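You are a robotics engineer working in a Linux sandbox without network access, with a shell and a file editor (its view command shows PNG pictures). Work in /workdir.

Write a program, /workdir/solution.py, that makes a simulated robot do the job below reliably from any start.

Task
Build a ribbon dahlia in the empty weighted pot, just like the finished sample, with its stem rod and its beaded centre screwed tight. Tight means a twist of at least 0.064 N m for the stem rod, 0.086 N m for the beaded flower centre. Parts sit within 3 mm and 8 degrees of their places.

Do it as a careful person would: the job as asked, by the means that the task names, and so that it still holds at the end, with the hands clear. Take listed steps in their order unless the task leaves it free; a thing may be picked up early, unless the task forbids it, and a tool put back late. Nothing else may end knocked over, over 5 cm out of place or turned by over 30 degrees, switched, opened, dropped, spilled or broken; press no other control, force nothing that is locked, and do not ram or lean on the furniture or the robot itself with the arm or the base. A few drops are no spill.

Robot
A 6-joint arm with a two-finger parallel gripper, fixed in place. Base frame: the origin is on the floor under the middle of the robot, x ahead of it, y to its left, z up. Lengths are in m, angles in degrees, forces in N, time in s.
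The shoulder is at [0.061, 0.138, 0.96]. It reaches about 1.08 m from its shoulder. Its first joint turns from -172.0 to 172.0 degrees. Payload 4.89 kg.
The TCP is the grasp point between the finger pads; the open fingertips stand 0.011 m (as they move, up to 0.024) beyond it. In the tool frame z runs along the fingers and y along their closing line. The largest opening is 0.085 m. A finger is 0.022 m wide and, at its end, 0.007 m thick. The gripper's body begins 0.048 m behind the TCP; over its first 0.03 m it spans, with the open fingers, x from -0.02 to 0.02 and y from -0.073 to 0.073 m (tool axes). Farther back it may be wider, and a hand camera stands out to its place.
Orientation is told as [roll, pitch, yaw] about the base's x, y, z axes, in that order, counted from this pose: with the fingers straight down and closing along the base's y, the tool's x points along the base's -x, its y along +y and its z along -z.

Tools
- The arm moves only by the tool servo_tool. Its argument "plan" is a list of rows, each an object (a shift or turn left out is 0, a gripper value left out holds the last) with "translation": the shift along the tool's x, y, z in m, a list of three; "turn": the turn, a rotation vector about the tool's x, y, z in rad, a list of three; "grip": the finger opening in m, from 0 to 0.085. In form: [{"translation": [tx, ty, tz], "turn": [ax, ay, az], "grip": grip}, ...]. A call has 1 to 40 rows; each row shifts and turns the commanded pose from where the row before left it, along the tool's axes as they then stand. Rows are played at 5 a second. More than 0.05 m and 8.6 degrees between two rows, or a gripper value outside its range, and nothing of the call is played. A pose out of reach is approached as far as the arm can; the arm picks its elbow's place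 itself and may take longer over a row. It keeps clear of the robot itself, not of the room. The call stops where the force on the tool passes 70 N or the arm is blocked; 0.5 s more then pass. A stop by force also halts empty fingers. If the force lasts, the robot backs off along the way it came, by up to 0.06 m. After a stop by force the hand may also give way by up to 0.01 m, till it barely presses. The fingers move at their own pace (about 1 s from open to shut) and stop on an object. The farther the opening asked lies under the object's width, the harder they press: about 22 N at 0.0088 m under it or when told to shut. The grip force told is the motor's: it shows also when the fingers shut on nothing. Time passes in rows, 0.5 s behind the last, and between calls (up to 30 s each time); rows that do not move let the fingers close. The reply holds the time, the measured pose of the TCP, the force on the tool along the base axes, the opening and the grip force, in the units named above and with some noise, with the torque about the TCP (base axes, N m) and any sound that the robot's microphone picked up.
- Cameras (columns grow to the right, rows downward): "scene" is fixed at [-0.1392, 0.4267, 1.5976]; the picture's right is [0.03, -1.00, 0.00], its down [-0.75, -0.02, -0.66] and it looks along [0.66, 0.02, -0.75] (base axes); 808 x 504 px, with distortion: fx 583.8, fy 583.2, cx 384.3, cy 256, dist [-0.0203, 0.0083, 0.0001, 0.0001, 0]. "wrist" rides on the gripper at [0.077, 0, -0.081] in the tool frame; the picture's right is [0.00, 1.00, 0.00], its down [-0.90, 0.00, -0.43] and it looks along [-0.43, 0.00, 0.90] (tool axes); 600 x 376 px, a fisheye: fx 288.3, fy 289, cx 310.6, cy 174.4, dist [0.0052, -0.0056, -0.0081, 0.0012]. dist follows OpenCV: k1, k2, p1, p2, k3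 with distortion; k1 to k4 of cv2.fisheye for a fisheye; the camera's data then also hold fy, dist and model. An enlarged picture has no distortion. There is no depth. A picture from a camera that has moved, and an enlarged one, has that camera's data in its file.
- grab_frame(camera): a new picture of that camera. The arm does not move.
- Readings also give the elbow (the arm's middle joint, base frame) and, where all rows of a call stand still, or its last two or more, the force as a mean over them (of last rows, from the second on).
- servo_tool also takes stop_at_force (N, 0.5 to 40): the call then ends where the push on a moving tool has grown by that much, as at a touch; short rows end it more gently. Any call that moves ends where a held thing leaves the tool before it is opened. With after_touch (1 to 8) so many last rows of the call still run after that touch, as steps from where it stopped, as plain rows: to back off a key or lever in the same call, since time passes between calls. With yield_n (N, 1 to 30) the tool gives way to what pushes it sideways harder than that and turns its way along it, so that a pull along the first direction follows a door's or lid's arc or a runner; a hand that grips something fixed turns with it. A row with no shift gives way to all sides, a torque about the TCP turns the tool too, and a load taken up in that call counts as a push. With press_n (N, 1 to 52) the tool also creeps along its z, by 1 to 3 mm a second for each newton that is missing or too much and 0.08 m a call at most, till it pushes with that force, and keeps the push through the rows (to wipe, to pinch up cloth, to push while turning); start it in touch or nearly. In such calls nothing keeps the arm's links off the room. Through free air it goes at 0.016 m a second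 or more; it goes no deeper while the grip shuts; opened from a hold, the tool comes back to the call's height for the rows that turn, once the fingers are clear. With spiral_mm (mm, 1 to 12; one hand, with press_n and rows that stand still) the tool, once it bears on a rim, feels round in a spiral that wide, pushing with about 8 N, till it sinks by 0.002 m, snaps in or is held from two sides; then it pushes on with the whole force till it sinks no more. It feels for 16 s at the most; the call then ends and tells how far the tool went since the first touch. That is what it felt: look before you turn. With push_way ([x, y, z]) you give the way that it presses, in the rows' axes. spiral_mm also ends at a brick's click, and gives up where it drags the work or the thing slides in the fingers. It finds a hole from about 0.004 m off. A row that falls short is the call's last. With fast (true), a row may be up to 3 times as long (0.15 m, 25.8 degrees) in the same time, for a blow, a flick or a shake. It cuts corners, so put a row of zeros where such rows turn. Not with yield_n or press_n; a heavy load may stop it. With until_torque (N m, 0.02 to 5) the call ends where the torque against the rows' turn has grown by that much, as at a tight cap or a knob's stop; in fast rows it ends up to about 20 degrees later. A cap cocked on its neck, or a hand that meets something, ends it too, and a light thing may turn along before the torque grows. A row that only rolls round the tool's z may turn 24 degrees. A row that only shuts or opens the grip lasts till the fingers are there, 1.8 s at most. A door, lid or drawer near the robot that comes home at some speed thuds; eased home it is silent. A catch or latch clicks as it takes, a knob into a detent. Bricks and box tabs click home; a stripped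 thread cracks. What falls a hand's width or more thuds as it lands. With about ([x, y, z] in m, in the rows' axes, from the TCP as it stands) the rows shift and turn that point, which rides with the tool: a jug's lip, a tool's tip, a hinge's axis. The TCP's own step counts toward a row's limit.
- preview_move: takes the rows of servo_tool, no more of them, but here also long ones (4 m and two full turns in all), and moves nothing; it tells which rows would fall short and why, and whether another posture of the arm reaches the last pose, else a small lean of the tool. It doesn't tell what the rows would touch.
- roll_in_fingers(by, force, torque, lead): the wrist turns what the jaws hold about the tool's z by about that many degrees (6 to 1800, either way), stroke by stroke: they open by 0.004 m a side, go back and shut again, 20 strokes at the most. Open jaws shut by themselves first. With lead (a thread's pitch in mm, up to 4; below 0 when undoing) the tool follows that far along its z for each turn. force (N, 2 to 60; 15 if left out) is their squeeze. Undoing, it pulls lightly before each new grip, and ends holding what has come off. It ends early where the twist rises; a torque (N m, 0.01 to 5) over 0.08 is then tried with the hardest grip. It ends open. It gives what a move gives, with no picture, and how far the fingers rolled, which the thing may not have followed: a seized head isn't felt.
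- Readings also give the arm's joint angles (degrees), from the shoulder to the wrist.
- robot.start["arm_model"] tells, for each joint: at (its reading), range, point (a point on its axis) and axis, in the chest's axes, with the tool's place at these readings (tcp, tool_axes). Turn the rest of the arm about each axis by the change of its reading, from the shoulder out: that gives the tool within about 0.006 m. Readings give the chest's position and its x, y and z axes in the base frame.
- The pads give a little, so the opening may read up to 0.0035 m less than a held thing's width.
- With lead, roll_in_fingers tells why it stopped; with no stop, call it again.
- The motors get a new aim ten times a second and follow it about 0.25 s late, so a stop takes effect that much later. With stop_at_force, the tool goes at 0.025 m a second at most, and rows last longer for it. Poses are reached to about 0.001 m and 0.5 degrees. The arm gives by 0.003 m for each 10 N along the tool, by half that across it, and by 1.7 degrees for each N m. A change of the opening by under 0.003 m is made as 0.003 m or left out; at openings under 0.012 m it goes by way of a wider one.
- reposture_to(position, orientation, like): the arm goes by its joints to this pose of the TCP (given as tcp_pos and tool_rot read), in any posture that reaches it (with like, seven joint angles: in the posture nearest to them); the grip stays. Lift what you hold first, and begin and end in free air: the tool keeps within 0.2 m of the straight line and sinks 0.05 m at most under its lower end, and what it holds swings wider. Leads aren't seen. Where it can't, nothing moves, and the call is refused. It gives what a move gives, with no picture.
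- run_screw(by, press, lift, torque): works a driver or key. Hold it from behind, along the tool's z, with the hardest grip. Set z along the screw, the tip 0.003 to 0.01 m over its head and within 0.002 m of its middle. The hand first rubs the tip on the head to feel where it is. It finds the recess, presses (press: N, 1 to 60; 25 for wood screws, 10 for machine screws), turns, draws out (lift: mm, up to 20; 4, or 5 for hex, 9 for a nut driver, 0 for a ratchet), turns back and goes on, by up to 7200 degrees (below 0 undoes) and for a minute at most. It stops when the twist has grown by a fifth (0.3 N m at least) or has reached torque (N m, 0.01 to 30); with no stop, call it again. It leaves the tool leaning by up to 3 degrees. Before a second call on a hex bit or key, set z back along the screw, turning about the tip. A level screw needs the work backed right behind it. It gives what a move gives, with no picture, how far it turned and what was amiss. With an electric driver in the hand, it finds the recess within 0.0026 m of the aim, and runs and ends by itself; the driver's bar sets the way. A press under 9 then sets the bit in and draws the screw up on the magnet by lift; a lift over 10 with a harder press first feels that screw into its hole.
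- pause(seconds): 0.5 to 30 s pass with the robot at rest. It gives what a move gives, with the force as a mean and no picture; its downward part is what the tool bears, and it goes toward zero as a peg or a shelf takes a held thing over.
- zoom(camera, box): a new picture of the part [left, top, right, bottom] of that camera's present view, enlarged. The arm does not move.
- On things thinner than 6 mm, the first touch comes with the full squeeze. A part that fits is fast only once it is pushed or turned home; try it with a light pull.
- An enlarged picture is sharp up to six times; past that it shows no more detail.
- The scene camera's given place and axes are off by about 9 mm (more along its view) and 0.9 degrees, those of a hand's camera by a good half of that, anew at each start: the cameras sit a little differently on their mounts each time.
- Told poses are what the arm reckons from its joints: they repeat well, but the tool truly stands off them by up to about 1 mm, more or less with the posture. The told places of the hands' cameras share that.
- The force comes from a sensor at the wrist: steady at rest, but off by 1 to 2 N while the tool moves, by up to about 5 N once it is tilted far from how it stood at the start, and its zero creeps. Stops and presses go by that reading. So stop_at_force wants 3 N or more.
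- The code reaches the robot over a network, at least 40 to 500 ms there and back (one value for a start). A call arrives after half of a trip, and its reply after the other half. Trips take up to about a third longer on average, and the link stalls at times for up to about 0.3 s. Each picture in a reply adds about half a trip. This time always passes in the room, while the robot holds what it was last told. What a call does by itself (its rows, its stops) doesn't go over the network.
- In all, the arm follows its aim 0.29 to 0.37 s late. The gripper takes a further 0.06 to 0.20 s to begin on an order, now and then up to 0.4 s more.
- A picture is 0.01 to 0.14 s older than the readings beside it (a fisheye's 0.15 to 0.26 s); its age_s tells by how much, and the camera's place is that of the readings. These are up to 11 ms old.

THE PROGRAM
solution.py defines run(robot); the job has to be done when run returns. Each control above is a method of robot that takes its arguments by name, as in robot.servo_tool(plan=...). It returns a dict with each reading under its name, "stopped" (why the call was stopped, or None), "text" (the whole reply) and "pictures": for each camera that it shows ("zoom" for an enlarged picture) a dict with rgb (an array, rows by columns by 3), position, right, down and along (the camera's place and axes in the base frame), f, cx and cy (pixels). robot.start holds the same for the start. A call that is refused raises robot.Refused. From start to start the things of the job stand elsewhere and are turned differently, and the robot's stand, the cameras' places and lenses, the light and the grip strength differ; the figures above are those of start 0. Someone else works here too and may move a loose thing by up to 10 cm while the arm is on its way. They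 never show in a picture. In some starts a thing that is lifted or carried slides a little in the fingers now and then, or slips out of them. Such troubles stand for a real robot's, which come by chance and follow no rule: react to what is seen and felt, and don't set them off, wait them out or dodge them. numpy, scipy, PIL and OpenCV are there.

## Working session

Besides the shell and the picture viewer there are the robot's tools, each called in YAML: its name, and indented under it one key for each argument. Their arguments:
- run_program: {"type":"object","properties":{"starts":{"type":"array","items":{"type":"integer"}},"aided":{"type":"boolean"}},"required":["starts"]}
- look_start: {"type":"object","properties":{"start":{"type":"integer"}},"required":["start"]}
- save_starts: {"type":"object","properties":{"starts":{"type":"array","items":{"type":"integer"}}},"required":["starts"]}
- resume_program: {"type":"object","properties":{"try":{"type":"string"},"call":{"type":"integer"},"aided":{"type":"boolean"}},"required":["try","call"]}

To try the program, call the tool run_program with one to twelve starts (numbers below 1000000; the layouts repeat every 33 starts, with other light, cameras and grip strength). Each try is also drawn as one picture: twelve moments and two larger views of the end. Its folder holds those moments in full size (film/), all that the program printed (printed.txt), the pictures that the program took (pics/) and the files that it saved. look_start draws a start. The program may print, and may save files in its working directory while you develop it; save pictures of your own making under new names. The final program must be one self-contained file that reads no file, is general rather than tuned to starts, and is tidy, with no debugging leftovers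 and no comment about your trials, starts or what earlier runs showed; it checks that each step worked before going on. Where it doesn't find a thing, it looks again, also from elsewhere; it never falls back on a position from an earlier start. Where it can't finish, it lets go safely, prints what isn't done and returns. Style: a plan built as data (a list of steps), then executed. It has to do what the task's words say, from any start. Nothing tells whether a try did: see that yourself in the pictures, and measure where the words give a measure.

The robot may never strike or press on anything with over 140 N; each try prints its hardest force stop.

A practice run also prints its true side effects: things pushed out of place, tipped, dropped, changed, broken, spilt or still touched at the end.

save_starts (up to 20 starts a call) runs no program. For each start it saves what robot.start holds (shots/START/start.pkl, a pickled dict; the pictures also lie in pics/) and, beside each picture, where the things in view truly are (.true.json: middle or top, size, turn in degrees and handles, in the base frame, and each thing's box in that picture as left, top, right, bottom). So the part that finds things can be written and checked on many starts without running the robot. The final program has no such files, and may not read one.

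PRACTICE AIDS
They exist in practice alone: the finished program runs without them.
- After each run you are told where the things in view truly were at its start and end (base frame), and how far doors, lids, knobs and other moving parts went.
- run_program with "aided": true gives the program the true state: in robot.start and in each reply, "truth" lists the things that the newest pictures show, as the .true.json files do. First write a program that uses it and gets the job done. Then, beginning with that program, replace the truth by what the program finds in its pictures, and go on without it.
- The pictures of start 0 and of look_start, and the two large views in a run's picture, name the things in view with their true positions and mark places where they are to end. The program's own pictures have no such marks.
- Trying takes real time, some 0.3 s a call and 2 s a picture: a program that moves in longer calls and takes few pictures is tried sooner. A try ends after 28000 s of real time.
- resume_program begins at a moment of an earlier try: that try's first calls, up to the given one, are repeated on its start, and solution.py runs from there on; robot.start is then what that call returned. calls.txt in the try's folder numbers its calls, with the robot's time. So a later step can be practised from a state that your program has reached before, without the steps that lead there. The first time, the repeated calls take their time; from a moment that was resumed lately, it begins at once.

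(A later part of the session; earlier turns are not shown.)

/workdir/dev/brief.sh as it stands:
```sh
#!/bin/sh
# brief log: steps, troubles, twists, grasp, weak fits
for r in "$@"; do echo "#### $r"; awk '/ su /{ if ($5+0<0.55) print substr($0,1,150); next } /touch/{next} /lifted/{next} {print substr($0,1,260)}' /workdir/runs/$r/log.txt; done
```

```bash
cd /workdir; cat src/j_job.py src/k_plan.py
```

```text
# --------------------------------------------------------------------------- the job

HOVER = 0.015       # a part's lower end waits this far over what it goes on
MAX_SLIDE = 0.072   # how far a part may slide down the rod by itself
SNUG = 0.05         # N m; a twist above this means that a thread has reached its seat
HOPS = [np.zeros(3)] + [radius * toward(bearing) for radius, bearings in
                        ((0.0024, range(0, 360, 60)), (0.0042, range(30, 360, 60))) for bearing in bearings]


def leaves_of(colours, collar):
    """The way that a collar's leaves point."""
    return colours.long_way(COLLAR.colour, Placed(collar.below(0.006), collar.axis), COLLAR.radius)


class Builder:
    """The steps of the job. Each checks its result and raises Trouble where that is wrong."""

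    def __init__(self, robot):
        self.arm = Arm(robot)
        self.camera = HandCamera(robot, self.arm)
        self.space = Space(self.arm, BENCH_GUESS + LOW_THINGS)
        self.bench = Bench(robot, self.arm, self.camera, self.space)
        self.hand = Hand(self.arm, self.camera, self.space, self.bench)
        self.attempt = 0
        self.stack = []          # the kinds that are on the pot, from the rod upward
        self.released = False    # whether a part was let go on the rod and is still to be checked
        self.leaves = None       # the bearing that the next collar's leaves are to have
        self.held_leaves = None  # the way that a held collar's leaves point, in the tool's axes
        self.wound = 0.0         # how far the newest screwed part has been turned

    # ----- where things are on the pot

    @property
    def tip(self):
        return self.bench.pot + ROD_STANDS * UP

    @property
    def seat(self):
        """The top of the highest part on the rod."""
        return self.tip + (sum(kind.height for kind in self.stack[1:]) - FOOT_DEPTH) * UP

    def screwed(self, kind):
        """Where the rod or the centre stands, as far as it has been screwed down."""
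        rest = max(0.0, THREAD - PITCH * self.wound / 360)
        return Placed(self.tip + (rest + (0.0 if kind is not CENTRE else CENTRE.height - 0.009)) * UP, UP)

    def note_flower(self, middle=None):
        """Takes the pot to stand under a point, and keeps the arm clear of what is on it."""
        if middle is not None:
            self.bench.pot = level(middle) + self.bench.pot[2] * UP
        cylinders, bottom = [(POT_RADIUS, 0.0, self.bench.pot[2])], self.tip[2] - FOOT_DEPTH
        for kind in self.stack:
            if kind is ROD:
                cylinders.append((ROD_RADIUS, 0.0, self.tip[2] + THREAD))
            else:
                cylinders.append((kind.radius, bottom, bottom + max(kind.height + THREAD, 0.024)))
                bottom += kind.height
        self.space.put("flower", self.bench.pot, *cylinders)

    def see_on_pot(self, kind, top):
        """Looks from two sides at a part on the pot; returns how far over its place it sits."""
        target = self.tip + max(0.0, top[2] - self.tip[2]) * UP
        points, guess = [top, top - kind.height * UP], Placed(top, UP)
        for sides in ((-35, 35), (-75, 75)):
            views = self.bench.two_views(target, 0.05, points, 0.018, sides)
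            placed, support = locate(views, kind.on_pot, [guess], 0.01, near_to(guess, 0.01, 0.3))
            if support > GOOD_SUPPORT - (0.2 if kind in (ROD, CENTRE) else 0.0):
                self.note_flower(placed.top)
                return placed.top[2] - top[2]
        raise PotMoved(f"the {kind.name} is not to be seen in its place")

    # ----- bringing a part to the pot

    def mouth(self, kind):
        """Where a part's lower end meets what it goes on."""
        return self.bench.pot if kind is ROD else self.tip

    def way_down(self, kind, held):
        """How far under its mouth a part's lower end is lowered in the fingers."""
        if kind in (ROD, CENTRE):
            return 0.007
        depth = self.tip[2] - self.seat[2] - 0.009
        to_palm = (held.top[2] + PALM) / -held.axis[2]
        if held.below(-to_palm)[0] > -0.028:
            depth = min(depth, kind.height + to_palm - 0.007)
        return max(kind.height, depth)

    def yaws(self, kind, held, leaves=None, spare=0.0):
        """The yaws at which the hand can lower a part into its place, the best first."""
        mouth, outward = self.mouth(kind), heading(self.bench.pot)
        if leaves is not None:
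            wanted = self.leaves - bearing_of(uprighting(held.axis, 0.0) @ leaves)
            yaws = sorted((outward + wrap(wanted + half - outward) for half in (0, 180)),
                          key=lambda yaw: abs(yaw - outward))
        elif kind in (ROD, CENTRE):
            yaws = outward + np.arange(140, -141, -10)
        else:
            yaws = outward + np.array(sorted(range(-150, 151, 15), key=abs))
        for yaw in yaws:
            ends = [self.hand.pose_for(mouth + rise * UP, yaw, kind, held)
                    for rise in (HOVER + 0.004, -self.way_down(kind, held))]
            if all(self.space.fits(pose, kind.opening, ("flower",), 0.012, spare) for pose in ends):
                yield yaw

    def fetch(self, kind):
        """Finds a part and takes it up, unless the fingers hold it already."""
        if self.hand.kind is kind:
            return
        sighting = self.bench.find(kind, self.attempt)
        leaves = None
        if kind is COLLAR:
            leaves = leaves_of(sighting.colours, sighting.placed)
            if COLLAR not in self.stack:
                self.leaves = bearing_of(leaves)

        def usable(held, pose):
            if kind in (ROD, CENTRE):
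                return len(list(islice(self.yaws(kind, held, spare=0.006), 9))) == 9
            slide = self.tip[2] - self.seat[2] - self.way_down(kind, held)
            return ((slide < MAX_SLIDE or self.attempt > 1)
                    and any(True for _ in self.yaws(kind, held, None if leaves is None else leaves @ pose.R, 0.006)))

        self.hand.take(kind, sighting, usable, self.attempt)
        self.held_leaves = None if leaves is None else leaves @ self.hand.gripped.R
        self.hand.lift()

    def sight_mouth(self, yaw):
        """Holds the part beside the pot, and measures where the pot stands now."""
        kind, hand = self.hand.kind, self.hand
        mouth = self.mouth(kind)
        if kind is ROD:
            shape, points = INSERT, [mouth]
        else:
            base = FOOT_RADIUS if self.stack[-1] is ROD else self.stack[-1].shape.rims[0][0]
            shape, points = stem(mouth[2] - self.seat[2], base), [mouth, self.seat]

        def belief(placed):
            return np.concatenate([(placed.top - mouth) / [0.005, 0.005, 0.00002],
                                   (placed.axis - UP) / np.radians(0.05)])

        near_side = np.sign(toward(yaw + 90) @ (self.arm.pose.p - mouth)) or 1.0
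        for first in (near_side, -near_side):
            poses = []
            for side, lean in product((first, -first), (0, 5, 10, 15, 20)):
                bottom = mouth + side * (1.3 * kind.radius + 0.035) * toward(yaw + 90) + 0.025 * UP
                R = turn(toward(heading(mouth) + 90), -lean) @ uprighting(hand.held.axis, yaw)
                poses.append(placing(hand.held.below(kind.height), bottom, R))
            self.space.travel(self.space.best(poses, self.arm.width, room=0.01))
            placed, support = locate([self.camera.close_up(points, 0.018)], shape, [Placed(mouth, UP)], 0.01, belief)
            if support > GOOD_SUPPORT - 0.18:
                return self.note_flower(placed.top)
        raise PotMoved("the pot is not where it was")

    def line_up(self):
        """Holds the part's lower end just over its mouth, going by how it sits in the fingers."""
        hand, arm, kind = self.hand, self.arm, self.hand.kind
        yaw = next(self.yaws(kind, hand.held, self.held_leaves), None)
        if yaw is None:
            hand.put_back()
            raise Trouble(f"the arm cannot hold the {kind.name} over the pot in this grip")
        self.sight_mouth(yaw)
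        over = self.mouth(kind) + HOVER * UP
        self.space.travel(hand.pose_for(over, yaw))
        for _ in range(3):
            moved = hand.check_hold()
            arm.settle(hand.pose_for(over, yaw), hand.held.below(kind.height))
            if moved < 0.003:
                break

    def depth(self):
        """How far under its mouth the held part's lower end is."""
        kind = self.hand.kind
        return self.mouth(kind)[2] - self.arm.pose.to_world(self.hand.held.below(kind.height))[2]

    def at_depth(self, depth):
        return self.arm.aim.shifted((self.arm.pose.p[2] - self.arm.aim.p[2] + self.depth() - depth) * UP)

    def press(self, free, force, most):
        """Presses the gripped part down with about this force; returns how far the hand went for it."""
        arm, sunk = self.arm, 0.0
        while sunk < most:
            missing = force - arm.load_since(free, self.bench.pot)[0]
            if missing < 1.0:
                break
            step = float(np.clip(0.0003 * missing, 0.001, 0.003))
            arm.move(arm.aim.shifted(-step * UP))
            sunk += step
        return sunk

    def feel_for_rod(self):
        """Presses the held part on the rod's tip, a little aside each time; tells whether it went on."""
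        arm, hand = self.arm, self.hand
        free, over, hops = arm.wrench, self.at_depth(-0.003), list(HOPS)
        for _ in range(7):
            hop = hops.pop(0)
            if hop.any():
                arm.move(self.at_depth(-0.003))
                arm.settle(over.shifted(hop), hand.held.below(hand.kind.height))
            if arm.follow(line(arm.aim, self.at_depth(0.009), step=0.005), touch=4.0):
                for _ in range(2):
                    self.press(free, 8.0, 0.009 - self.depth())
                    arm.feel()
            if self.depth() > 0.006:
                return True
            aside = level(arm.pose.R @ (arm.wrench - free)[0])
            hint = 0.001 * aside / max(norm(aside), 1.0)
            hops.sort(key=lambda other: norm(other - hint))
        return False

    def withdraw(self):
        """Rises straight up until the fingers and what they hold are over the flower."""
        arm = self.arm
        lowest = arm.aim.to_world(np.vstack([self.space.load, [0, 0, 0.03]]))[:, 2].min()
        top = self.screwed(CENTRE).top[2] if CENTRE in self.stack else self.mouth(self.hand.kind)[2]
        if lowest < top + 0.01:
            arm.move(arm.aim.shifted((top + 0.012 - lowest) * UP), step=0.02)

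    # ----- turning

    def turn_held(self, free, angle):
        """Turns the gripped part clockwise about the pot's axis; returns the twist against that."""
        self.arm.follow(arc(self.arm.aim, self.bench.pot, -angle))
        self.wound += angle
        return self.arm.load_since(free, self.bench.pot)[1]

    def swing_to(self, yaw):
        """Turns the open hand round the pot's axis."""
        self.arm.follow(arc(self.arm.aim, self.bench.pot, yaw - lean_and_yaw(self.arm.aim)[1]))

    def holds_fast(self, free):
        """Eases the push on the gripped part, and tries it with a light pull."""
        arm = self.arm
        for _ in range(8):
            arm.move(arm.aim.shifted(0.001 * UP))
            if arm.load_since(free, self.bench.pot)[0] < -3.0 and arm.feel() is not None:
                if arm.load_since(free, self.bench.pot)[0] < -2.0:
                    arm.move(arm.aim.shifted(-0.001 * UP))
                    return True
        return False

    def sweep(self, kind, leans, widest):
        """The lean, first yaw and angle of the longest turning stroke round a part on the pot."""
        placed, outward, strokes = self.screwed(kind), heading(self.bench.pot), []
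        for lean in leans:
            free = [self.space.fits(kind.grasp(placed, outward + turned, lean), kind.opening, but=("flower",),
                                    room=0.015) for turned in range(-widest, widest + 1, 10)]
            for run, in ndimage.find_objects(ndimage.label(free)[0]):
                strokes.append((lean, outward - widest + 10 * (run.stop - 1), 10 * (run.stop - run.start - 1)))
        lean, yaw, angle = max(strokes, key=lambda stroke: stroke[2] - 2 * stroke[0], default=(0, 0, 0))
        if angle < 20:
            raise Trouble(f"the arm cannot turn the {kind.name}")
        return lean, yaw, angle

    def screw(self, kind, leans, widest, push, stroke, most):
        """Grips a part on the pot for one stroke after another; tells whether a stroke called it done."""
        arm = self.arm
        lean, yaw, angle = self.sweep(kind, leans, widest)
        middle = kind.grasp(self.screwed(kind), yaw - angle / 2, lean)
        self.space.travel(middle.backed(0.055), kind.opening)
        if arm.probe(middle) > 0.003:
            raise Trouble(f"the fingers met something before they were round the {kind.name}")
        done = False
        for _ in range(int(np.ceil(most / angle))):
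            self.swing_to(yaw)
            arm.settle(kind.grasp(self.screwed(kind), yaw, lean))
            free = arm.feel()
            arm.grip(0.0)
            if not kind.widths[0] <= arm.width <= kind.widths[1]:
                arm.grip(kind.opening)
                raise Trouble(f"the fingers did not close on the {kind.name}")
            sunk = self.press(free, push, 0.008)
            done = stroke(free, angle)
            arm.follow([arm.aim.shifted(sunk * UP), kind.opening])
            if done:
                break
        self.swing_to(yaw - angle / 2)
        arm.move(arm.aim.backed(0.055), step=0.02)
        return done

    # ----- the steps

    def find_pot(self):
        bench = self.bench
        bench.pot, bench.leads = None, {}
        bench.survey(self.attempt)
        places = bench.spot_pots()
        if not places:
            raise Trouble("no empty pot is to be seen")
        for place in bench.leads_for(ROD)[:1]:
            self.space.put("rod", place, (0.03, 0.0, bench.height + BOARD + ROD_STANDS))
        bench.measure_mount(places[0])
        bench.spot_pots()
        bench.leads = {}
        for kind in KINDS:
            bench.leads_for(kind)

    def start_thread(self, kind):
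        """Sets the rod or the centre on its thread, and turns it until a light pull shows it fast."""
        arm, hand = self.arm, self.hand
        self.fetch(kind)
        for _ in range(3):
            self.line_up()
            first, angle = lean_and_yaw(arm.aim)[1], 10 * (len(list(self.yaws(kind, hand.held))) - 1)
            free, self.wound = arm.feel(), 0.0
            if arm.probe(self.at_depth(self.way_down(kind, hand.held))):
                self.press(free, 6.0, 0.006)
                self.turn_held(free, angle)
                if self.holds_fast(free):
                    hand.let_go()
                    self.stack.append(kind)
                    self.note_flower()
                    self.swing_to(first - angle / 2)
                    arm.move(arm.aim.backed(0.055), step=0.02)
                    return
            self.withdraw()
        raise Trouble(f"the thread of the {kind.name} does not take")

    def screw_down(self, kind, short):
        """Turns the rod or the centre to within some angle of its seat."""
        def stroke(free, angle):
            self.turn_held(free, min(angle, FULL_TURNS - short - self.wound))
            return self.wound > FULL_TURNS - short - 1

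        self.see_on_pot(kind, self.screwed(kind).top)
        self.screw(kind, (0, 5, 10, 15, 20), 140, 5.0, stroke, FULL_TURNS - short - self.wound)
        high = self.see_on_pot(kind, self.screwed(kind).top)
        if high > 0.0025:
            self.wound = min(self.wound, FULL_TURNS) - 360 * (high - 0.001) / PITCH
            raise Trouble(f"the {kind.name} still stands {1000 * high:.1f} mm high")

    def tighten(self, kind, torque):
        """Turns the rod or the centre by small steps until it twice resists with a torque."""
        def stroke(free, angle):
            twists = [0.0, 0.0]
            while angle > 0 and min(twists[-2:]) < torque:
                piece = min(angle, 3.0 if twists[-1] > SNUG else 8.0)
                twists.append(self.turn_held(free, piece))
                angle -= piece
            return min(twists[-2:]) >= torque

        if self.attempt:
            self.see_on_pot(kind, self.screwed(kind).top)
        grip, leans, widest = (ROD_BY_FOOT, (35,), 60) if kind is ROD else (kind, (0, 5, 10, 15, 20), 140)
        if not self.screw(grip, leans, widest, 11.0, stroke, 500):
            raise Trouble(f"the {kind.name} does not come tight")

    def thread_on(self, kind):
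        """Lowers a part down the rod as far as the hand can, and lets it go."""
        self.fetch(kind)
        self.line_up()
        if not self.feel_for_rod():
            raise Trouble(f"the {kind.name} does not go on the rod")
        wanted = self.way_down(kind, self.hand.held)
        self.arm.probe(self.at_depth(wanted), touch=7.0)
        if self.depth() < min(wanted - 0.007, kind.height):
            raise Trouble(f"the {kind.name} sticks on the rod")
        self.hand.let_go()
        self.released = True
        self.withdraw()

    def slide_on(self, kind):
        """Threads a part on the rod, and looks that it has slid to its seat."""
        if not self.released:
            self.thread_on(kind)
        try:
            high = self.see_on_pot(kind, self.seat + kind.height * UP)
        except PotMoved:
            under = self.stack[-1]
            high = self.see_on_pot(under, self.tip if under is ROD else self.seat) - kind.height
        self.released = high > 0.003
        if high > 0.003:
            raise Trouble(f"the {kind.name} sits {1000 * high:.1f} mm over its place")
        if high < -0.003:
            self.bench.lost(kind, self.bench.pot)
            raise Trouble(f"the {kind.name} is not on the rod")
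        self.stack.append(kind)
        self.note_flower()
        if kind is COLLAR:
            colours = ColourMap(self.camera.wide(), self.bench.cast)
            self.leaves = bearing_of(leaves_of(colours, Placed(self.seat, UP))) + 90

    def finish(self):
        high = self.see_on_pot(CENTRE, self.screwed(CENTRE).top)
        self.space.travel(self.space.raised(self.arm.aim, self.tip[2] + 0.12, 0.2))
        if abs(high) > 0.003:
            raise Trouble(f"the {CENTRE.name} sits {1000 * high:.1f} mm off its place")

    def recover(self, trouble):
        """Gets ready for another attempt."""
        arm, hand, bench = self.arm, self.hand, self.bench
        arm.feel(1)
        at_pot = bench.pot is not None and norm(level(arm.pose.p - bench.pot)) < 0.04
        if hand.kind and hand.is_empty():
            if at_pot and hand.kind not in (ROD, CENTRE):
                self.released = True
            else:
                bench.lost(hand.kind, arm.pose.to_world(hand.held.top))
            hand.let_go()
        if at_pot:
            self.withdraw()
        if isinstance(trouble, PotMoved):
            arm.move(self.space.raised(arm.aim, self.tip[2] + 0.1))
            bench.survey(self.attempt)
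            for place in bench.spot_pots()[:1]:
                if norm(place - bench.pot) > 0.008:
                    self.note_flower(place)


# --------------------------------------------------------------------------- the plan

@dataclass(frozen=True)
class Step:
    name: str
    action: object
    details: tuple = ()


ATTEMPTS = 5
PLAN = [
    Step("find the empty pot", Builder.find_pot),
    Step("stand the stem rod in the pot", Builder.start_thread, (ROD,)),
    Step("screw the stem rod down", Builder.screw_down, (ROD, 60.0)),
    Step("tighten the stem rod", Builder.tighten, (ROD, 0.13)),
    *(Step(f"slide the {kind.name} on the rod", Builder.slide_on, (kind,))
      for kind in (SLEEVE, COLLAR, SLEEVE, COLLAR, CALYX, LARGEST, LARGE, MEDIUM, SMALL, SMALLEST)),
    Step("set the beaded centre on the rod", Builder.start_thread, (CENTRE,)),
    Step("screw the beaded centre down", Builder.screw_down, (CENTRE, 100.0)),
    Step("tighten the beaded centre", Builder.tighten, (CENTRE, 0.15)),
    Step("look the flower over and clear the hand", Builder.finish),
]


def run(robot):
    builder = Builder(robot)
    for number, step in enumerate(PLAN):
        for builder.attempt in range(ATTEMPTS):
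            try:
                step.action(builder, *step.details)
                break
            except Trouble as trouble:
                print(f"{step.name}: {trouble}")
                with suppress(Trouble):
                    builder.recover(trouble)
        else:
            print("Not done:", "; ".join(later.name for later in PLAN[number:]))
            return
    print("The dahlia is built.")
```

```bash
cd /workdir; cat dev/spy.py; cat dev/res.py; cat dev/sub.py; dev/brief.sh 024_start207
```

```text
# ---- development harness
import time as _time, pickle as _pickle, traceback as _tb, sys as _sys
_T={'truth':[], 'time':0,'n':0}; _IM=[]; _LOG=[]
def _r(v,k=1e3,d=1): return (np.round(np.asarray(v)*k,d)+0).tolist()
class _Robot:
    def __init__(s,r): s.r=r; s.start=r.start; s.Refused=r.Refused
    def __getattr__(s,n):
        def f(**k):
            _T['n']+=1
            o=getattr(s.r,n)(**k)
            if o.get('truth'): _T['truth']=o['truth']
            if 'time' in o: _T['time']=o['time']
            for p in o.get('pictures',{}).values(): p['call']=_T['n']
            extra=[l for l in o['text'].split('\n') if 'sound' in l.lower() or 'heard' in l.lower()]
            st=o.get('stopped') or ''
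            if 'as much as' in st and not extra: print('    [%d] touch'%_T['n'],o.get('tcp_pos'))
            elif st or extra: print('!! [%d t%.0f]'%(_T['n'],_T['time']),st[:110],extra,o.get('tcp_pos'),o.get('ft_force'),o.get('grip_width'))
            return o
        return f
_locate=locate
def locate(views,shape,guesses,reach,belief=None):
    pl,su=_locate(views,shape,guesses,reach,belief)
    who=_sys._getframe(1).f_code.co_name
    if who=='seen_again': who=_sys._getframe(2).f_code.co_name
    tr=''
    if _T['truth']:
        t=min(_T['truth'],key=lambda t:norm((np.array(t['centre'])-pl.top)*[1,1,0.3]))
        tr='| %s d%s z%s tilt %s'%(t['name'][:12],_r((np.array(t['centre'])-pl.top)[:2]),t.get('foot_top_z'),t.get('tilt'))
    if who!='measure_mount' or su<0.75: print('   %3d %-11s c%d su %.2f top %s tilt %.1f off %s'%(len(_IM),who,_T['n'],su,_r(pl.top),pl.tilt,_r(pl.top-guesses[0].top)),tr)
    _LOG.append((who,[(v.picture['call'],v.tool.p,v.tool.R,v.eye,v.axes) for v in views],pl.top,pl.axis,su))
    for v in views:
        px=drawn(shape,pl,v)[1]; lo,hi=px.min(0),px.max(0); c=(lo+hi)/2; h=max((hi-lo).max()*0.6,0.016*v.scale(pl.top)); k=200/(2*h)
        M=np.array([[k,0,100-k*c[0]],[0,k,100-k*c[1]]]); im=cv2.warpAffine(cv2.GaussianBlur(v.rgb,(0,0),max(0.3,0.4/k)),M,(200,200))
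        for p in px[::2]:
            q=np.clip(M@[*p,1],-1000,1000); cv2.circle(im,(int(q[0]*16),int(q[1]*16)),10,(0,255,255),-1,cv2.LINE_AA,4)
        cv2.putText(im,'%d %s %.2f'%(len(_IM),who[:9],su),(2,12),0,0.42,(255,255,0),1,cv2.LINE_AA); _IM.append(im)
    return pl,su
def _wrap(cls,name,show):
    g=getattr(cls,name)
    def f(s,*a,**k):
        n=_T['n']; r=g(s,*a,**k); _T['took']=_T['n']-n; show(s,a,r); return r
    setattr(cls,name,f)
_wrap(Hand,'choose_grasp',lambda s,a,r:print('   grasp',a[0].name,'turned %.0f lean %d'%(r[0]-heading(a[1].placed.top),r[1])))
_wrap(Hand,'lift',lambda s,a,r:print('   lifted width',s.arm.width,'held',_r(s.held.top),_r(s.held.axis,1,2)))
_wrap(Hand,'check_hold',lambda s,a,r:r>0.002 and print('   hold moved %.1f'%(r*1e3),s.kind.name,'width',s.arm.width,'held',_r(s.held.top),_r(s.held.axis,1,2)))
_wrap(Bench,'measure_mount',lambda s,a,r:print('   mount',_r(s.camera.mount[:3]),_r(np.degrees(s.camera.mount[3:]),1,2),'pot',_r(s.pot),'bearing',s.bearing,{k:_r(v[0][:2],1,3) for k,v in s.space.things.items()}))
_wrap(Builder,'feel_for_rod',lambda s,a,r:print('   felt',r,'calls',_T['took'],'depth %.1f'%(1e3*s.depth())))
_wrap(Builder,'slide_on',lambda s,a,r:a[0] is COLLAR and print('   leaves %.0f'%(s.leaves-90)))
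PLAN=[replace(p,action=getattr(Builder,p.action.__name__) if p.action.__name__=='slide_on' else p.action) for p in PLAN]
_wrap(Builder,'holds_fast',lambda s,a,r:print('   fast',r,'calls',_T['took'],'depth %.1f'%(1e3*s.depth())))
_TW=[]
_wrap(Builder,'turn_held',lambda s,a,r:_TW.append('%.0f:%.0f/%.0f'%(a[1],r*1e3,s.arm.load_since(a[0],s.bench.pot)[0])+('(%s)'%_flower(s).split()[0][4:-2] if a[1]>30 and _flower(s) else '')))
def _flush(s,a,r):
    if _TW: print('   twists to %.0f'%s.wound,' '.join(_TW)); _TW.clear()
_wrap(Builder,'screw',_flush)
def _flower(b):
    if b.bench.pot is None: return ''
    return ' '.join('%s:%s'%(t['name'].split()[-1][:3],t.get('yaw')) for t in _T['truth'] if norm((np.array(t['centre'])-b.bench.pot)[:2])<0.01 and t['name'].split()[-1] in('pot','rod','collar'))
def _announce(step):
    def f(b,*d):
        _T['b']=b; print('== %s (call %d, t %.0f)'%(step.name,_T['n'],_T['time']),_flower(b)); step.action(b,*d)
    return Step(step.name,f,step.details)
PLAN=[_announce(s) for s in PLAN]
_run=run
def run(robot):
    import builtins, io
    out=open('log.txt','w'); _p=builtins.print; short=[]
    def pr(*a,**k):
        line_=' '.join(str(x) for x in a); out.write(line_+'\n'); out.flush()
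        if not line_.startswith((' ','==')): _p('c%d'%_T['n'],line_[:140])
    globals()['print']=pr
    try: _run(_Robot(robot))
    except Exception: pr(' '+_tb.format_exc()); _p(_tb.format_exc()[-600:])
    _pickle.dump(_LOG,open('log.pkl','wb'))
    for n in range(0,len(_IM),60):
        ims=_IM[n:n+60]; ims+=[ims[0]*0]*(-len(ims)%10)
        cv2.imwrite('fits%d.jpg'%(n//60),np.vstack([np.hstack(ims[i:i+10]) for i in range(0,len(ims),10)])[:,:,::-1])

def _builder(robot,pot,mount,sample,stack=(),wound=0.0):
    b=Builder.__new__(Builder); st=robot.start
    robot.start=dict(st,pictures={}); Builder.__init__(b,robot); robot.start=st
    b.camera.mount=np.array([*np.array(mount[0])*1e-3,*np.radians(mount[1])]); b.camera.wide()
    b.bench.pot=np.array(pot)*1e-3; b.bench.height=b.bench.pot[2]-POT_HEIGHT; b.space.floor=b.bench.height+LOW_THINGS
    b.bench.bearing=bearing_of(b.bench.pot-SHOULDER)+5
    b.space.put('sample',sample,(FLOWER_RADIUS+0.01,0.0,b.bench.pot[2]+FLOWER_HEIGHT))
    b.stack=list(stack); b.wound=wound; b.note_flower(); _T['b']=b
    return b
def sub(p,*pairs):
    s=open(p).read()
    for a,b in pairs:
        assert s.count(a)==1,(p,s.count(a),a)
        s=s.replace(a,b)
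    open(p,'w').write(s)
def between(p,a,b,new):
    s=open(p).read(); i=s.index(a); j=s.index(b,i) if b else len(s)
    open(p,'w').write(s[:i]+new+s[j:])
#### 024_start207
== find the empty pot (call 1, t 0) 
find the empty pot: the pot is not where it was seen
== find the empty pot (call 16, t 23) 
find the empty pot: the pot is not where it was seen
== find the empty pot (call 34, t 52) 
find the empty pot: the pot is not where it was seen
== find the empty pot (call 58, t 89) 
find the empty pot: the pot is not where it was seen
== find the empty pot (call 82, t 127) 
find the empty pot: the pot is not where it was seen
Not done: find the empty pot; stand the stem rod in the pot; screw the stem rod down; tighten the stem rod; slide the stem sleeve on the rod; slide the leaf collar on the rod; slide the stem sleeve on the rod; slide the leaf collar on the rod; slide the calyx 
```

```bash
cd /workdir; dev/brief.sh 024_start203; grep -h leaves runs/024*/log.txt | cut -c1-200
```

```text
#### 024_start203
== find the empty pot (call 1, t 0) 
   mount [2.7, 5.7, 2.6] [-0.49, -0.13, 0.05] pot [663.3, 662.3, 811.9] bearing 51.75 {'sample': [0.869, 0.693], 'rod': [0.929, 0.372], 'flower': [0.663, 0.662]}
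== stand the stem rod in the pot (call 33, t 53) pot:-50.0
   grasp stem rod turned 0 lean 15
   hold moved 3.2 stem rod width 0.0059 held [-4.1, -0.2, -7.1] [-0.27, 0.01, -0.96]
   fast True calls 7 depth 2.5
== screw the stem rod down (call 72, t 136) pot:-51.0 rod:-69.0
   twists to 2100 120:-53/5(-51) 130:-9/4(-51) 130:-35/4(-51) 130:-44/3(-52) 130:10/3(-52) 130:-1/5(-53) 130:-12/4(-53) 130:-40/4(-53) 130:-21/2(-53) 130:23/4(-53) 130:-30/3(-53) 130:-39/5(-53) 130:-14/3(-53) 130:-21/3(-53) 130:-1/3(-53) 130:-9/3(-53) 30:5/4
== tighten the stem rod (call 245, t 461) pot:-53.0 rod:119.0
   twists to 2175 8:31/11 8:55/11 3:78/11 3:81/10 3:63/10 3:37/10 8:74/9 3:76/9 3:54/9 3:64/9 3:118/9 3:57/9 3:64/9 3:74/9 3:89/8 3:119/9 3:151/10 3:96/9 3:148/9 3:133/9
== slide the stem sleeve on the rod (call 278, t 507) pot:-54.0 rod:47.0
   grasp stem sleeve turned 0 lean 25
   felt True calls 9 depth 9.8
!! [308 t556]  ['heard: thud'] [0.6631, 0.6601, 0.9405] [-0.1, 0.0, 0.2] 0.022
== slide the leaf collar on the rod (call 313, t 566) pot:-54.0 rod:47.0
   grasp leaf collar turned -20 lean -20
   hold moved 2.1 leaf collar width 0.014 held [1.4, 0.7, 21.4] [0.34, 0.0, -0.94]
   felt True calls 11 depth 10.2
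   leaves -169
== slide the stem sleeve on the rod (call 351, t 635) pot:-54.0 col:-169.0 rod:47.0
   grasp stem sleeve turned 0 lean -15
    36 sight_mouth c366 su 0.52 top [666.3, 661.4, 987.9] tilt 0.1 off [-0.7, 0.3, 0.0] | stem rod d[-0.3, 0.6] z[0.804, 0.988] tilt 0
   felt True calls 11 depth 11.7
== slide the leaf collar on the rod (call 388, t 700) pot:-54.0 col:-170.0 rod:47.0
   grasp leaf collar turned -70 lean 15
   hold moved 2.2 leaf collar width 0.014 held [-0.6, -1.0, 20.5] [-0.26, 0.0, -0.97]
   felt True calls 76 depth 10.7
   leaves -98
== slide the calyx on the rod (call 494, t 847) pot:-54.0 col:-170.0 col:78.0 rod:47.0
   grasp calyx turned 0 lean -15
    49 take        c504 su 0.11 top [492.7, 639.3, 793.2] tilt 0.0 off [-0.9, 1.4, 0.1] | calyx d[-21.7, 60.7] z[0.778, 0.793] tilt 0
slide the calyx on the rod: the calyx is no longer where it was
== slide the calyx on the rod (call 505, t 866) pot:-54.0 col:-170.0 col:78.0 rod:47.0
   grasp calyx turned 50 lean -15
   hold moved 2.7 calyx width 0.0416 held [-0.7, 1.2, 13.4] [0.26, 0.0, -0.97]
   felt True calls 10 depth 11.9
== slide the largest petal ring on the rod (call 540, t 928) pot:-54.0 col:-170.0 col:78.0 rod:47.0
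   grasp largest petal ring turned 0 lean 15
   felt True calls 65 depth 10.2
== slide the large petal ring on the rod (call 631, t 1052) pot:-54.0 col:-169.0 col:78.0 rod:47.0
   grasp large petal ring turned 0 lean 15
   felt True calls 10 depth 9.1
== slide the medium petal ring on the rod (call 666, t 1111) pot:-54.0 col:-169.0 col:78.0 rod:47.0
slide the medium petal ring on the rod: the fingers cannot get at the medium petal ring
== slide the medium petal ring on the rod (call 673, t 1126) pot:-54.0 col:-169.0 col:78.0 rod:47.0
slide the medium petal ring on the rod: the fingers cannot get at the medium petal ring
== slide the medium petal ring on the rod (call 680, t 1138) pot:-54.0 col:-169.0 col:78.0 rod:47.0
slide the medium petal ring on the rod: the fingers cannot get at the medium petal ring
== slide the medium petal ring on the rod (call 687, t 1149) pot:-54.0 col:-169.0 col:78.0 rod:47.0
slide the medium petal ring on the rod: the fingers cannot get at the medium petal ring
== slide the medium petal ring on the rod (call 694, t 1162) pot:-54.0 col:-169.0 col:78.0 rod:47.0
slide the medium petal ring on the rod: the fingers cannot get at the medium petal ring
Not done: slide the medium petal ring on the rod; slide the small petal ring on the rod; slide the smallest petal ring on the rod; set the beaded centre on the rod; screw the beaded centre down; tighten the beaded centre; look the flower over and clear the han
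   leaves 139
   leaves -142
   leaves -169
   leaves -98
   leaves 126
   leaves -163
   leaves -169
   leaves 103
   leaves 169
   leaves 91
   leaves 179
   leaves 92
   leaves 156
   leaves -107
   leaves 126
   leaves -142
   leaves 137
   leaves -149
```

```bash
cd /workdir; for s in 199 205 213 217 220 223 226 228; do echo "## $s"; grep -v touch runs/024_start$s/log.txt | awk '/== slide the leaf collar/,/== slide the (stem sleeve|calyx)/' | grep -v -E 'inspect|see_on|sight_m|take ' | cut -c1-170; done
```

```text
## 199
== slide the leaf collar on the rod (call 265, t 482) pot:-42.0 rod:67.0
   grasp leaf collar turned -30 lean 15
   lifted width 0.0139 held [0.0, 0.0, 19.3] [-0.25, 0.0, -0.97]
    29 check_hold  c282 su 0.63 top [713.4, 588.6, 1017.9] tilt 2.1 off [-0.2, 0.5, 0.5] | leaf collar d[-0.4, 0.4] z[1.002, 1.017] tilt 1
   felt True calls 10 depth 10.3
   leaves 139
== slide the stem sleeve on the rod (call 302, t 539) pot:-42.0 col:-40.0 rod:67.0
== slide the leaf collar on the rod (call 329, t 589) pot:-42.0 col:-40.0 rod:67.0
   grasp leaf collar turned -50 lean -10
   lifted width 0.0139 held [0.5, 0.0, 18.1] [0.17, 0.0, -0.98]
    43 check_hold  c346 su 0.51 top [712.0, 585.9, 1016.0] tilt 1.6 off [1.0, -0.7, -1.4] | leaf collar d[0.0, 1.1] z[1.003, 1.017] tilt 0
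   felt True calls 10 depth 9.6
slide the leaf collar on the rod: the leaf collar sticks on the rod
== slide the leaf collar on the rod (call 361, t 638) pot:-42.0 col:-127.0 col:-40.0 rod:67.0
    45 check_hold  c365 su 0.53 top [712.8, 586.1, 1017.0] tilt 1.5 off [-0.2, 0.0, 0.0] | leaf collar d[0.2, 1.9] z[1.004, 1.018] tilt 0
   felt True calls 12 depth 13.0
   leaves -142
== slide the calyx on the rod (call 387, t 674) pot:-42.0 col:-140.0 col:-40.0 rod:67.0
## 205
== slide the leaf collar on the rod (call 284, t 530) pot:-49.0 rod:47.0
   grasp leaf collar turned -30 lean -15
   lifted width 0.0139 held [0.0, 0.0, 18.7] [0.26, 0.0, -0.97]
    29 check_hold  c303 su 0.61 top [612.9, 687.4, 1016.6] tilt 0.9 off [-1.9, 0.7, -0.2] | leaf collar d[1.1, -0.4] z[1.002, 1.017] tilt 1
   hold moved 2.1 leaf collar width 0.0139 held [-2.0, -0.4, 18.4] [0.26, 0.0, -0.97]
   felt True calls 1 depth 8.3
   leaves 126
== slide the stem sleeve on the rod (call 314, t 588) pot:-49.0 col:126.0 rod:47.0
== slide the leaf collar on the rod (call 340, t 640) pot:-49.0 col:126.0 rod:47.0
   grasp leaf collar turned -70 lean 10
   lifted width 0.0139 held [-0.2, 0.0, 18.1] [-0.17, 0.0, -0.98]
    43 check_hold  c357 su 0.56 top [615.4, 687.6, 1018.3] tilt 0.6 off [0.4, 1.0, 0.1] | leaf collar d[0.6, -0.6] z[1.004, 1.018] tilt 1
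   felt True calls 9 depth 10.2
   leaves -163
== slide the calyx on the rod (call 377, t 701) pot:-49.0 col:126.0 col:17.0 rod:47.0
## 213
== slide the leaf collar on the rod (call 193, t 368) pot:-52.0 rod:143.0
   grasp leaf collar turned -60 lean 0
   lifted width 0.014 held [0.5, 0.0, 16.1] [-0.01, 0.0, -1.0]
    29 check_hold  c211 su 0.61 top [579.5, 666.7, 1015.3] tilt 0.9 off [0.6, 0.2, -0.7] | leaf collar d[0.5, -0.7] z[1.002, 1.017] tilt 1
   felt True calls 1 depth 8.7
   leaves -169
== slide the stem sleeve on the rod (call 223, t 413) pot:-52.0 col:11.0 rod:143.0
== slide the leaf collar on the rod (call 340, t 537) pot:-52.0 col:11.0 rod:143.0
   grasp leaf collar turned -60 lean 0
   lifted width 0.014 held [0.3, 0.0, 16.9] [0.0, 0.0, -1.0]
    47 check_hold  c358 su 0.58 top [577.4, 667.6, 1016.7] tilt 0.6 off [-0.3, 2.1, 0.1] | leaf collar d[-0.4, -0.6] z[1.003, 1.017] tilt 1
   hold moved 2.1 leaf collar width 0.014 held [-1.8, -0.2, 16.9] [0.0, 0.0, -1.0]
   felt True calls 1 depth 8.6
   leaves 103
== slide the calyx on the rod (call 370, t 585) pot:-52.0 col:11.0 col:103.0 rod:143.0
## 217
== slide the leaf collar on the rod (call 209, t 433) pot:-40.0 rod:134.0
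   grasp leaf collar turned -60 lean 0
   lifted width 0.0141 held [0.1, 0.0, 16.3] [0.0, 0.0, -1.0]
    29 check_hold  c226 su 0.67 top [576.5, 646.0, 1014.7] tilt 2.5 off [1.0, 0.0, -0.9] | leaf collar d[-0.5, -1.0] z[1.002, 1.016] tilt 1
   felt True calls 1 depth 8.9
   leaves 169
== slide the stem sleeve on the rod (call 238, t 485) pot:-40.0 col:-11.0 rod:134.0
== slide the leaf collar on the rod (call 265, t 533) pot:-40.0 col:-11.0 rod:134.0
   grasp leaf collar turned -60 lean 0
   lifted width 0.0141 held [-0.2, 0.0, 16.2] [0.0, 0.0, -1.0]
    43 check_hold  c282 su 0.60 top [576.3, 648.1, 1015.9] tilt 3.5 off [-0.5, 2.1, -0.2] | leaf collar d[0.7, -1.1] z[1.002, 1.016] tilt 1
   hold moved 2.2 leaf collar width 0.0141 held [-2.3, 0.6, 16.4] [0.0, 0.0, -1.0]
   felt True calls 1 depth 8.6
   leaves 91
== slide the calyx on the rod (call 293, t 586) pot:-40.0 col:83.0 col:-11.0 rod:134.0
## 220
== slide the leaf collar on the rod (call 317, t 615) pot:-37.0 rod:49.0
   grasp leaf collar turned -90 lean 20
   lifted width 0.0136 held [0.0, 0.0, 19.6] [-0.34, 0.0, -0.94]
    32 check_hold  c334 su 0.78 top [615.3, 697.5, 1017.1] tilt 0.7 off [-0.4, 1.3, -0.8] | leaf collar d[0.7, -1.5] z[1.004, 1.018] tilt 0
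   felt True calls 20 depth 10.7
   leaves 179
== slide the stem sleeve on the rod (call 364, t 700) pot:-37.0 col:179.0 rod:49.0
== slide the leaf collar on the rod (call 391, t 752) pot:-37.0 col:179.0 rod:49.0
   grasp leaf collar turned -80 lean 10
   lifted width 0.014 held [-0.1, 0.0, 17.7] [-0.17, 0.0, -0.99]
    46 check_hold  c408 su 0.74 top [614.7, 698.0, 1016.6] tilt 0.6 off [0.8, 0.8, -2.2] | leaf collar d[-0.7, -2.0] z[1.004, 1.018] tilt 1
   hold moved 2.4 leaf collar width 0.014 held [-0.7, -0.6, 20.0] [-0.17, 0.0, -0.99]
   felt True calls 10 depth 9.8
   leaves 92
== slide the calyx on the rod (call 428, t 821) pot:-37.0 col:179.0 col:91.0 rod:49.0
## 223
== slide the leaf collar on the rod (call 313, t 528) pot:-44.0 rod:51.0
   grasp leaf collar turned -20 lean -20
   lifted width 0.014 held [-0.3, 0.0, 19.4] [0.34, 0.0, -0.94]
    29 check_hold  c330 su 0.69 top [708.6, 620.6, 1018.1] tilt 0.6 off [1.8, -0.8, -0.2] | leaf collar d[-0.6, 0.4] z[1.003, 1.018] tilt 1
   hold moved 2.0 leaf collar width 0.014 held [1.4, 0.6, 20.2] [0.34, 0.0, -0.94]
   felt True calls 10 depth 11.6
   leaves 156
== slide the stem sleeve on the rod (call 350, t 591) pot:-44.0 col:-23.0 rod:51.0
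== slide the leaf collar on the rod (call 386, t 650) pot:-44.0 col:-23.0 rod:51.0
   grasp leaf collar turned -60 lean -15
   lifted width 0.014 held [-0.2, 0.0, 19.1] [0.26, 0.0, -0.97]
    44 check_hold  c403 su 0.66 top [709.6, 623.4, 1016.5] tilt 1.1 off [1.4, 0.1, 0.0] | leaf collar d[-1.6, 0.6] z[1.001, 1.016] tilt 1
   felt True calls 9 depth 10.6
   leaves -107
== slide the calyx on the rod (call 422, t 708) pot:-44.0 col:-23.0 col:-117.0 rod:51.0
## 226
== slide the leaf collar on the rod (call 290, t 502) pot:-42.0 rod:50.0
   grasp leaf collar turned 80 lean -10
   lifted width 0.0139 held [-0.3, 0.0, 17.5] [0.18, 0.0, -0.98]
    29 check_hold  c307 su 0.65 top [614.8, 677.1, 1015.2] tilt 1.2 off [1.3, -0.4, -1.1] | leaf collar d[-0.8, -0.1] z[1.002, 1.016] tilt 1
   felt True calls 8 depth 9.0
   leaves 126
== slide the stem sleeve on the rod (call 325, t 559) pot:-42.0 col:126.0 rod:50.0
== slide the leaf collar on the rod (call 351, t 606) pot:-42.0 col:126.0 rod:50.0
   grasp leaf collar turned -80 lean 10
   lifted width 0.0139 held [0.2, 0.0, 18.1] [-0.18, 0.0, -0.98]
    43 check_hold  c368 su 0.55 top [614.0, 677.0, 1015.9] tilt 2.4 off [1.5, 0.0, -0.3] | leaf collar d[-2.0, -1.0] z[1.002, 1.017] tilt 1
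   felt True calls 1 depth 8.9
   leaves -142
== slide the calyx on the rod (call 379, t 654) pot:-42.0 col:126.0 col:38.0 rod:50.0
## 228
== slide the leaf collar on the rod (call 205, t 381) pot:-47.0 rod:128.0
   grasp leaf collar turned -60 lean 0
   lifted width 0.0139 held [1.0, 0.0, 16.6] [0.0, 0.0, -1.0]
    29 check_hold  c224 su 0.67 top [540.0, 595.5, 1017.3] tilt 2.4 off [0.3, -0.1, 0.0] | leaf collar d[-1.0, 0.5] z[1.003, 1.018] tilt 1
   felt True calls 1 depth 8.6
   leaves 137
== slide the stem sleeve on the rod (call 235, t 427) pot:-47.0 col:-43.0 rod:128.0
== slide the leaf collar on the rod (call 262, t 468) pot:-47.0 col:-43.0 rod:128.0
   grasp leaf collar turned -60 lean 0
   lifted width 0.0136 held [-0.3, 0.0, 16.2] [0.0, 0.0, -1.0]
    43 check_hold  c278 su 0.69 top [537.0, 594.3, 1016.9] tilt 2.2 off [0.2, -0.9, -0.5] | leaf collar d[-1.0, 0.7] z[1.003, 1.017] tilt 1
   felt True calls 10 depth 12.4
   leaves -149
== slide the calyx on the rod (call 298, t 520) pot:-47.0 col:-43.0 col:32.0 rod:128.0
```

```bash
cd /workdir; cat shots/0/pics/000_scene.true.json 2>/dev/null | head -c 5000; ls shots/0 shots/0/pics; ls start0 start0/pics
```

```text
{"time_s": 0.0, "things": [{"name": "weighted pot", "centre": [0.598, 0.478, 0.786], "size": [0.106, 0.106, 0.052], "yaw": -46.0, "tilt": 0, "foot_top_z": [0.76, 0.812], "box": [338, 220, 396, 276]}, {"name": "stem sleeve", "centre": [0.611, 0.31, 0.789], "size": [0.013, 0.013, 0.022], "yaw": -38.0, "tilt": 0, "foot_top_z": [0.778, 0.8], "box": [452, 239, 460, 251]}, {"name": "leaf collar", "centre": [0.714, 0.215, 0.785], "size": [0.104, 0.024, 0.014], "yaw": -38.0, "tilt": 0, "foot_top_z": [0.778, 0.792], "box": [486, 196, 515, 224]}, {"name": "stem sleeve", "centre": [0.651, 0.279, 0.789], "size":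 [0.013, 0.013, 0.022], "yaw": -38.0, "tilt": 0, "foot_top_z": [0.778, 0.8], "box": [467, 225, 475, 236]}, {"name": "leaf collar", "centre": [0.791, 0.215, 0.785], "size": [0.104, 0.024, 0.014], "yaw": -38.0, "tilt": 0, "foot_top_z": [0.778, 0.792], "box": [481, 172, 510, 197]}, {"name": "calyx", "centre": [0.42, 0.52, 0.785], "size": [0.048, 0.042, 0.015], "yaw": -47.0, "tilt": 0, "foot_top_z": [0.778, 0.793], "box": [325, 315, 351, 338]}, {"name": "largest petal ring", "centre": [0.282, 0.732, 0.785], "size": [0.132, 0.126, 0.013], "yaw": -124.0, "tilt": 0, "foot_top_z": [0.778, 0.791], "box": [152, 363, 237, 437]}, {"name": "large petal ring", "centre": [0.473, 0.6, 0.787], "size": [0.114, 0.108, 0.018], "yaw": -47.0, "tilt": 0, "foot_top_z": [0.778, 0.796], "box": [262, 275, 327, 325]}, {"name": "medium petal ring", "centre": [0.691, 0.369, 0.789], "size": [0.093, 0.095, 0.022], "yaw": -38.0, "tilt": 0, "foot_top_z": [0.778, 0.8], "box": [400, 196, 447, 229]}, {"name": "small petal ring", "centre": [0.79, 0.303, 0.79], "size": [0.076, 0.076, 0.024], "yaw": -38.0, "tilt": 0, "foot_top_z": [0.778, 0.802], "box": [438, 167, 473, 191]}, {"name": "smallest petal ring", "centre": [0.334, 0.548, 0.779], "size": [0.051, 0.053, 0.022], "yaw": 51.0, "tilt": 55, "foot_top_z": [0.75, 0.808], "box": [305, 360, 334, 392]}, {"name": "stem rod", "centre": [0.879, 0.246, 0.862], "size": [0.019, 0.019, 0.184], "yaw": -38.0, "tilt": 0, "foot_top_z": [0.77, 0.954], "box": [474, 90, 490, 162]}, {"name": "beaded flower centre", "centre": [0.801, 0.148, 0.792], "size": [0.025, 0.025, 0.028], "yaw": -38.0, "tilt": 0, "foot_top_z": [0.778, 0.806], "box": [522, 172, 535, 187]}, {"name": "stem parts board", "centre": [0.744, 0.276, 0.769], "size": [0.31, 0.19, 0.018], "yaw": -38.0, "tilt": 0,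 "foot_top_z": [0.76, 0.778], "box": [387, 148, 545, 273]}]}shots/0:
pics
start.pkl

shots/0/pics:
000_scene.json
000_scene.png
000_scene.true.json
000_wrist.json
000_wrist.png
000_wrist.true.json
start0:
pics

start0/pics:
000_scene.json
000_scene.png
000_wrist.json
000_wrist.png
```

View /workdir/start0/pics/000_scene.png

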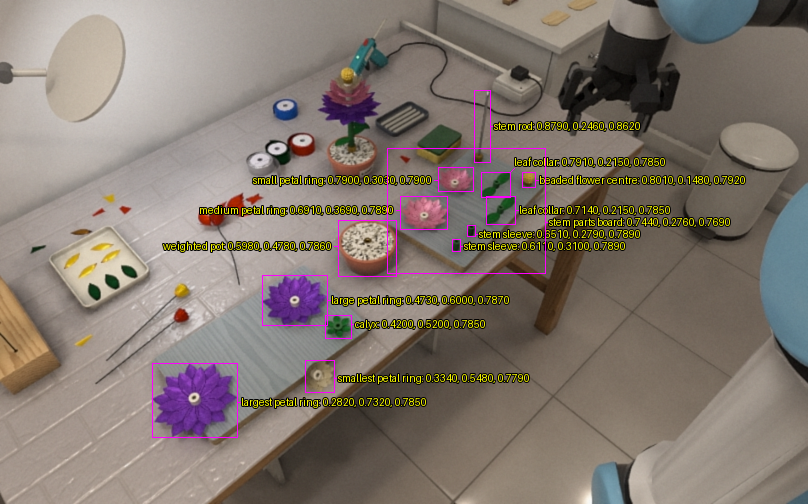

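```bash
cd /workdir; ls runs/024_start207 runs/024_start207/pics | head -80; head -30 runs/024_start207/calls.txt | cut -c1-200
```

```text
runs/024_start207:
calls.txt
film
film.png
log.pkl
log.txt
pics
printed.txt
solution.py

runs/024_start207/pics:
000_scene.json
000_scene.png
000_wrist.json
000_wrist.png
001_wrist.json
001_wrist.png
003_wrist.json
003_wrist.png
004_zoom.json
004_zoom.png
007_wrist.json
007_wrist.png
008_zoom.json
008_zoom.png
010_wrist.json
010_wrist.png
011_zoom.json
011_zoom.png
014_wrist.json
014_wrist.png
015_zoom.json
015_zoom.png
018_wrist.json
018_wrist.png
022_wrist.json
022_wrist.png
023_zoom.json
023_zoom.png
025_wrist.json
025_wrist.png
026_zoom.json
026_zoom.png
029_wrist.json
029_wrist.png
030_zoom.json
030_zoom.png
032_wrist.json
032_wrist.png
033_zoom.json
033_zoom.png
036_wrist.json
036_wrist.png
037_zoom.json
037_zoom.png
040_wrist.json
040_wrist.png
044_wrist.json
044_wrist.png
045_zoom.json
045_zoom.png
047_wrist.json
047_wrist.png
048_zoom.json
048_zoom.png
051_wrist.json
051_wrist.png
052_zoom.json
052_zoom.png
054_wrist.json
054_wrist.png
055_zoom.json
055_zoom.png
058_wrist.json
058_wrist.png
059_zoom.json
059_zoom.png
061_wrist.json
061_wrist.png
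062_zoom.json
1 0.1 s grab_frame
2 2.8 s servo_tool
3 3.1 s grab_frame
4 3.5 s zoom
5 6.2 s servo_tool
6 6.4 s grab_frame
7 6.7 s zoom
8 9.4 s servo_tool
9 9.6 s grab_frame
10 9.9 s zoom
11 12.6 s servo_tool
12 12.8 s grab_frame
13 13.1 s zoom
14 21.4 s servo_tool
15 21.7 s grab_frame
16 22.9 s servo_tool
17 27.5 s servo_tool
18 27.7 s grab_frame
19 28.0 s zoom
20 30.7 s servo_tool
21 30.9 s grab_frame
22 31.2 s zoom
23 33.9 s servo_tool
24 34.1 s grab_frame
25 34.4 s zoom
26 37.1 s servo_tool
27 37.3 s grab_frame
28 37.6 s zoom
29 40.3 s servo_tool
30 40.5 s grab_frame
```

```bash
cd /workdir; python -c "
import cv2,numpy as np
ims=[cv2.imread('runs/024_start207/pics/%s_wrist.png'%n) for n in ('018','007','040','010')]
cv2.imwrite('view/a.png',np.vstack([np.hstack(ims[:2]),np.hstack(ims[2:])]))
"; cat dev/replay.py | head -40; cat dev/data.py | head -40
```

```text
from data import *
def entries(run,g,who=None):
    log=pickle.load(open(f'/workdir/runs/{run}/log.pkl','rb'))
    calls=[int(l.split()[0]) for l in open(f'/workdir/runs/{run}/calls.txt') if l.split()[3] in('zoom','grab_frame')]
    fs=[f for f in pics(run) if not os.path.basename(f).startswith('000')]
    byc=dict(zip(calls,fs)); out=[]
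    for w,vs,top,axis,su in log:
        if who and w!=who: continue
        views=[]
        for c,p,R,eye,axes in vs:
            v=g['View'](pic(byc[c]),g['Pose'](p,R)); v.eye,v.axes=eye,axes; views.append(v)
        out.append((w,views,g['Placed'](top,axis),su))
    return out
import pickle,numpy as np,glob,os,sys
def load_src(*names):
    g={'__name__':'__main__'}
    src=''.join(open(f).read() for f in sorted(glob.glob('/workdir/src/*.py')) if not names or os.path.basename(f)[0] in names)
    open('/tmp/cat_src.py','w').write(src)
    exec(compile(src,'/tmp/cat_src.py','exec'),g); return g
RUNS={17:'015_start17',**{s:f'016_start{s}' for s in (0,5,8,18,22,27,31,32)}}
def data(s): return pickle.load(open(f'/workdir/runs/{RUNS[s]}/data.pkl','rb'))
def sheet(imgs,out,cols,size,labels=None):
    from PIL import Image,ImageDraw
    h=int(size*max(i.shape[0]/i.shape[1] for i in imgs)); rows=(len(imgs)+cols-1)//cols
    im=Image.new('RGB',(cols*size,rows*h))
    for i,a in enumerate(imgs):
        a=Image.fromarray(np.ascontiguousarray(a)); a=a.resize((size,int(a.size[1]*size/a.size[0])),Image.LANCZOS)
        if labels: ImageDraw.Draw(a).text((3,3),str(labels[i]),fill=(255,255,0))
        im.paste(a,((i%cols)*size,(i//cols)*h))
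    im.save(out)
import json,cv2
def pics(run):
    out=[]
    for f in sorted(glob.glob(f'/workdir/runs/{run}/pics/*.png'),key=lambda f:(int(os.path.basename(f).split('_')[0]),f)):
        out.append(f)
    return out
def pic(f):
    d=json.load(open(f[:-4]+'.json')); d['rgb']=np.ascontiguousarray(cv2.imread(f)[:,:,::-1])
    for k in ('position','right','down','along'): d[k]=np.array(d[k])
    return d
```

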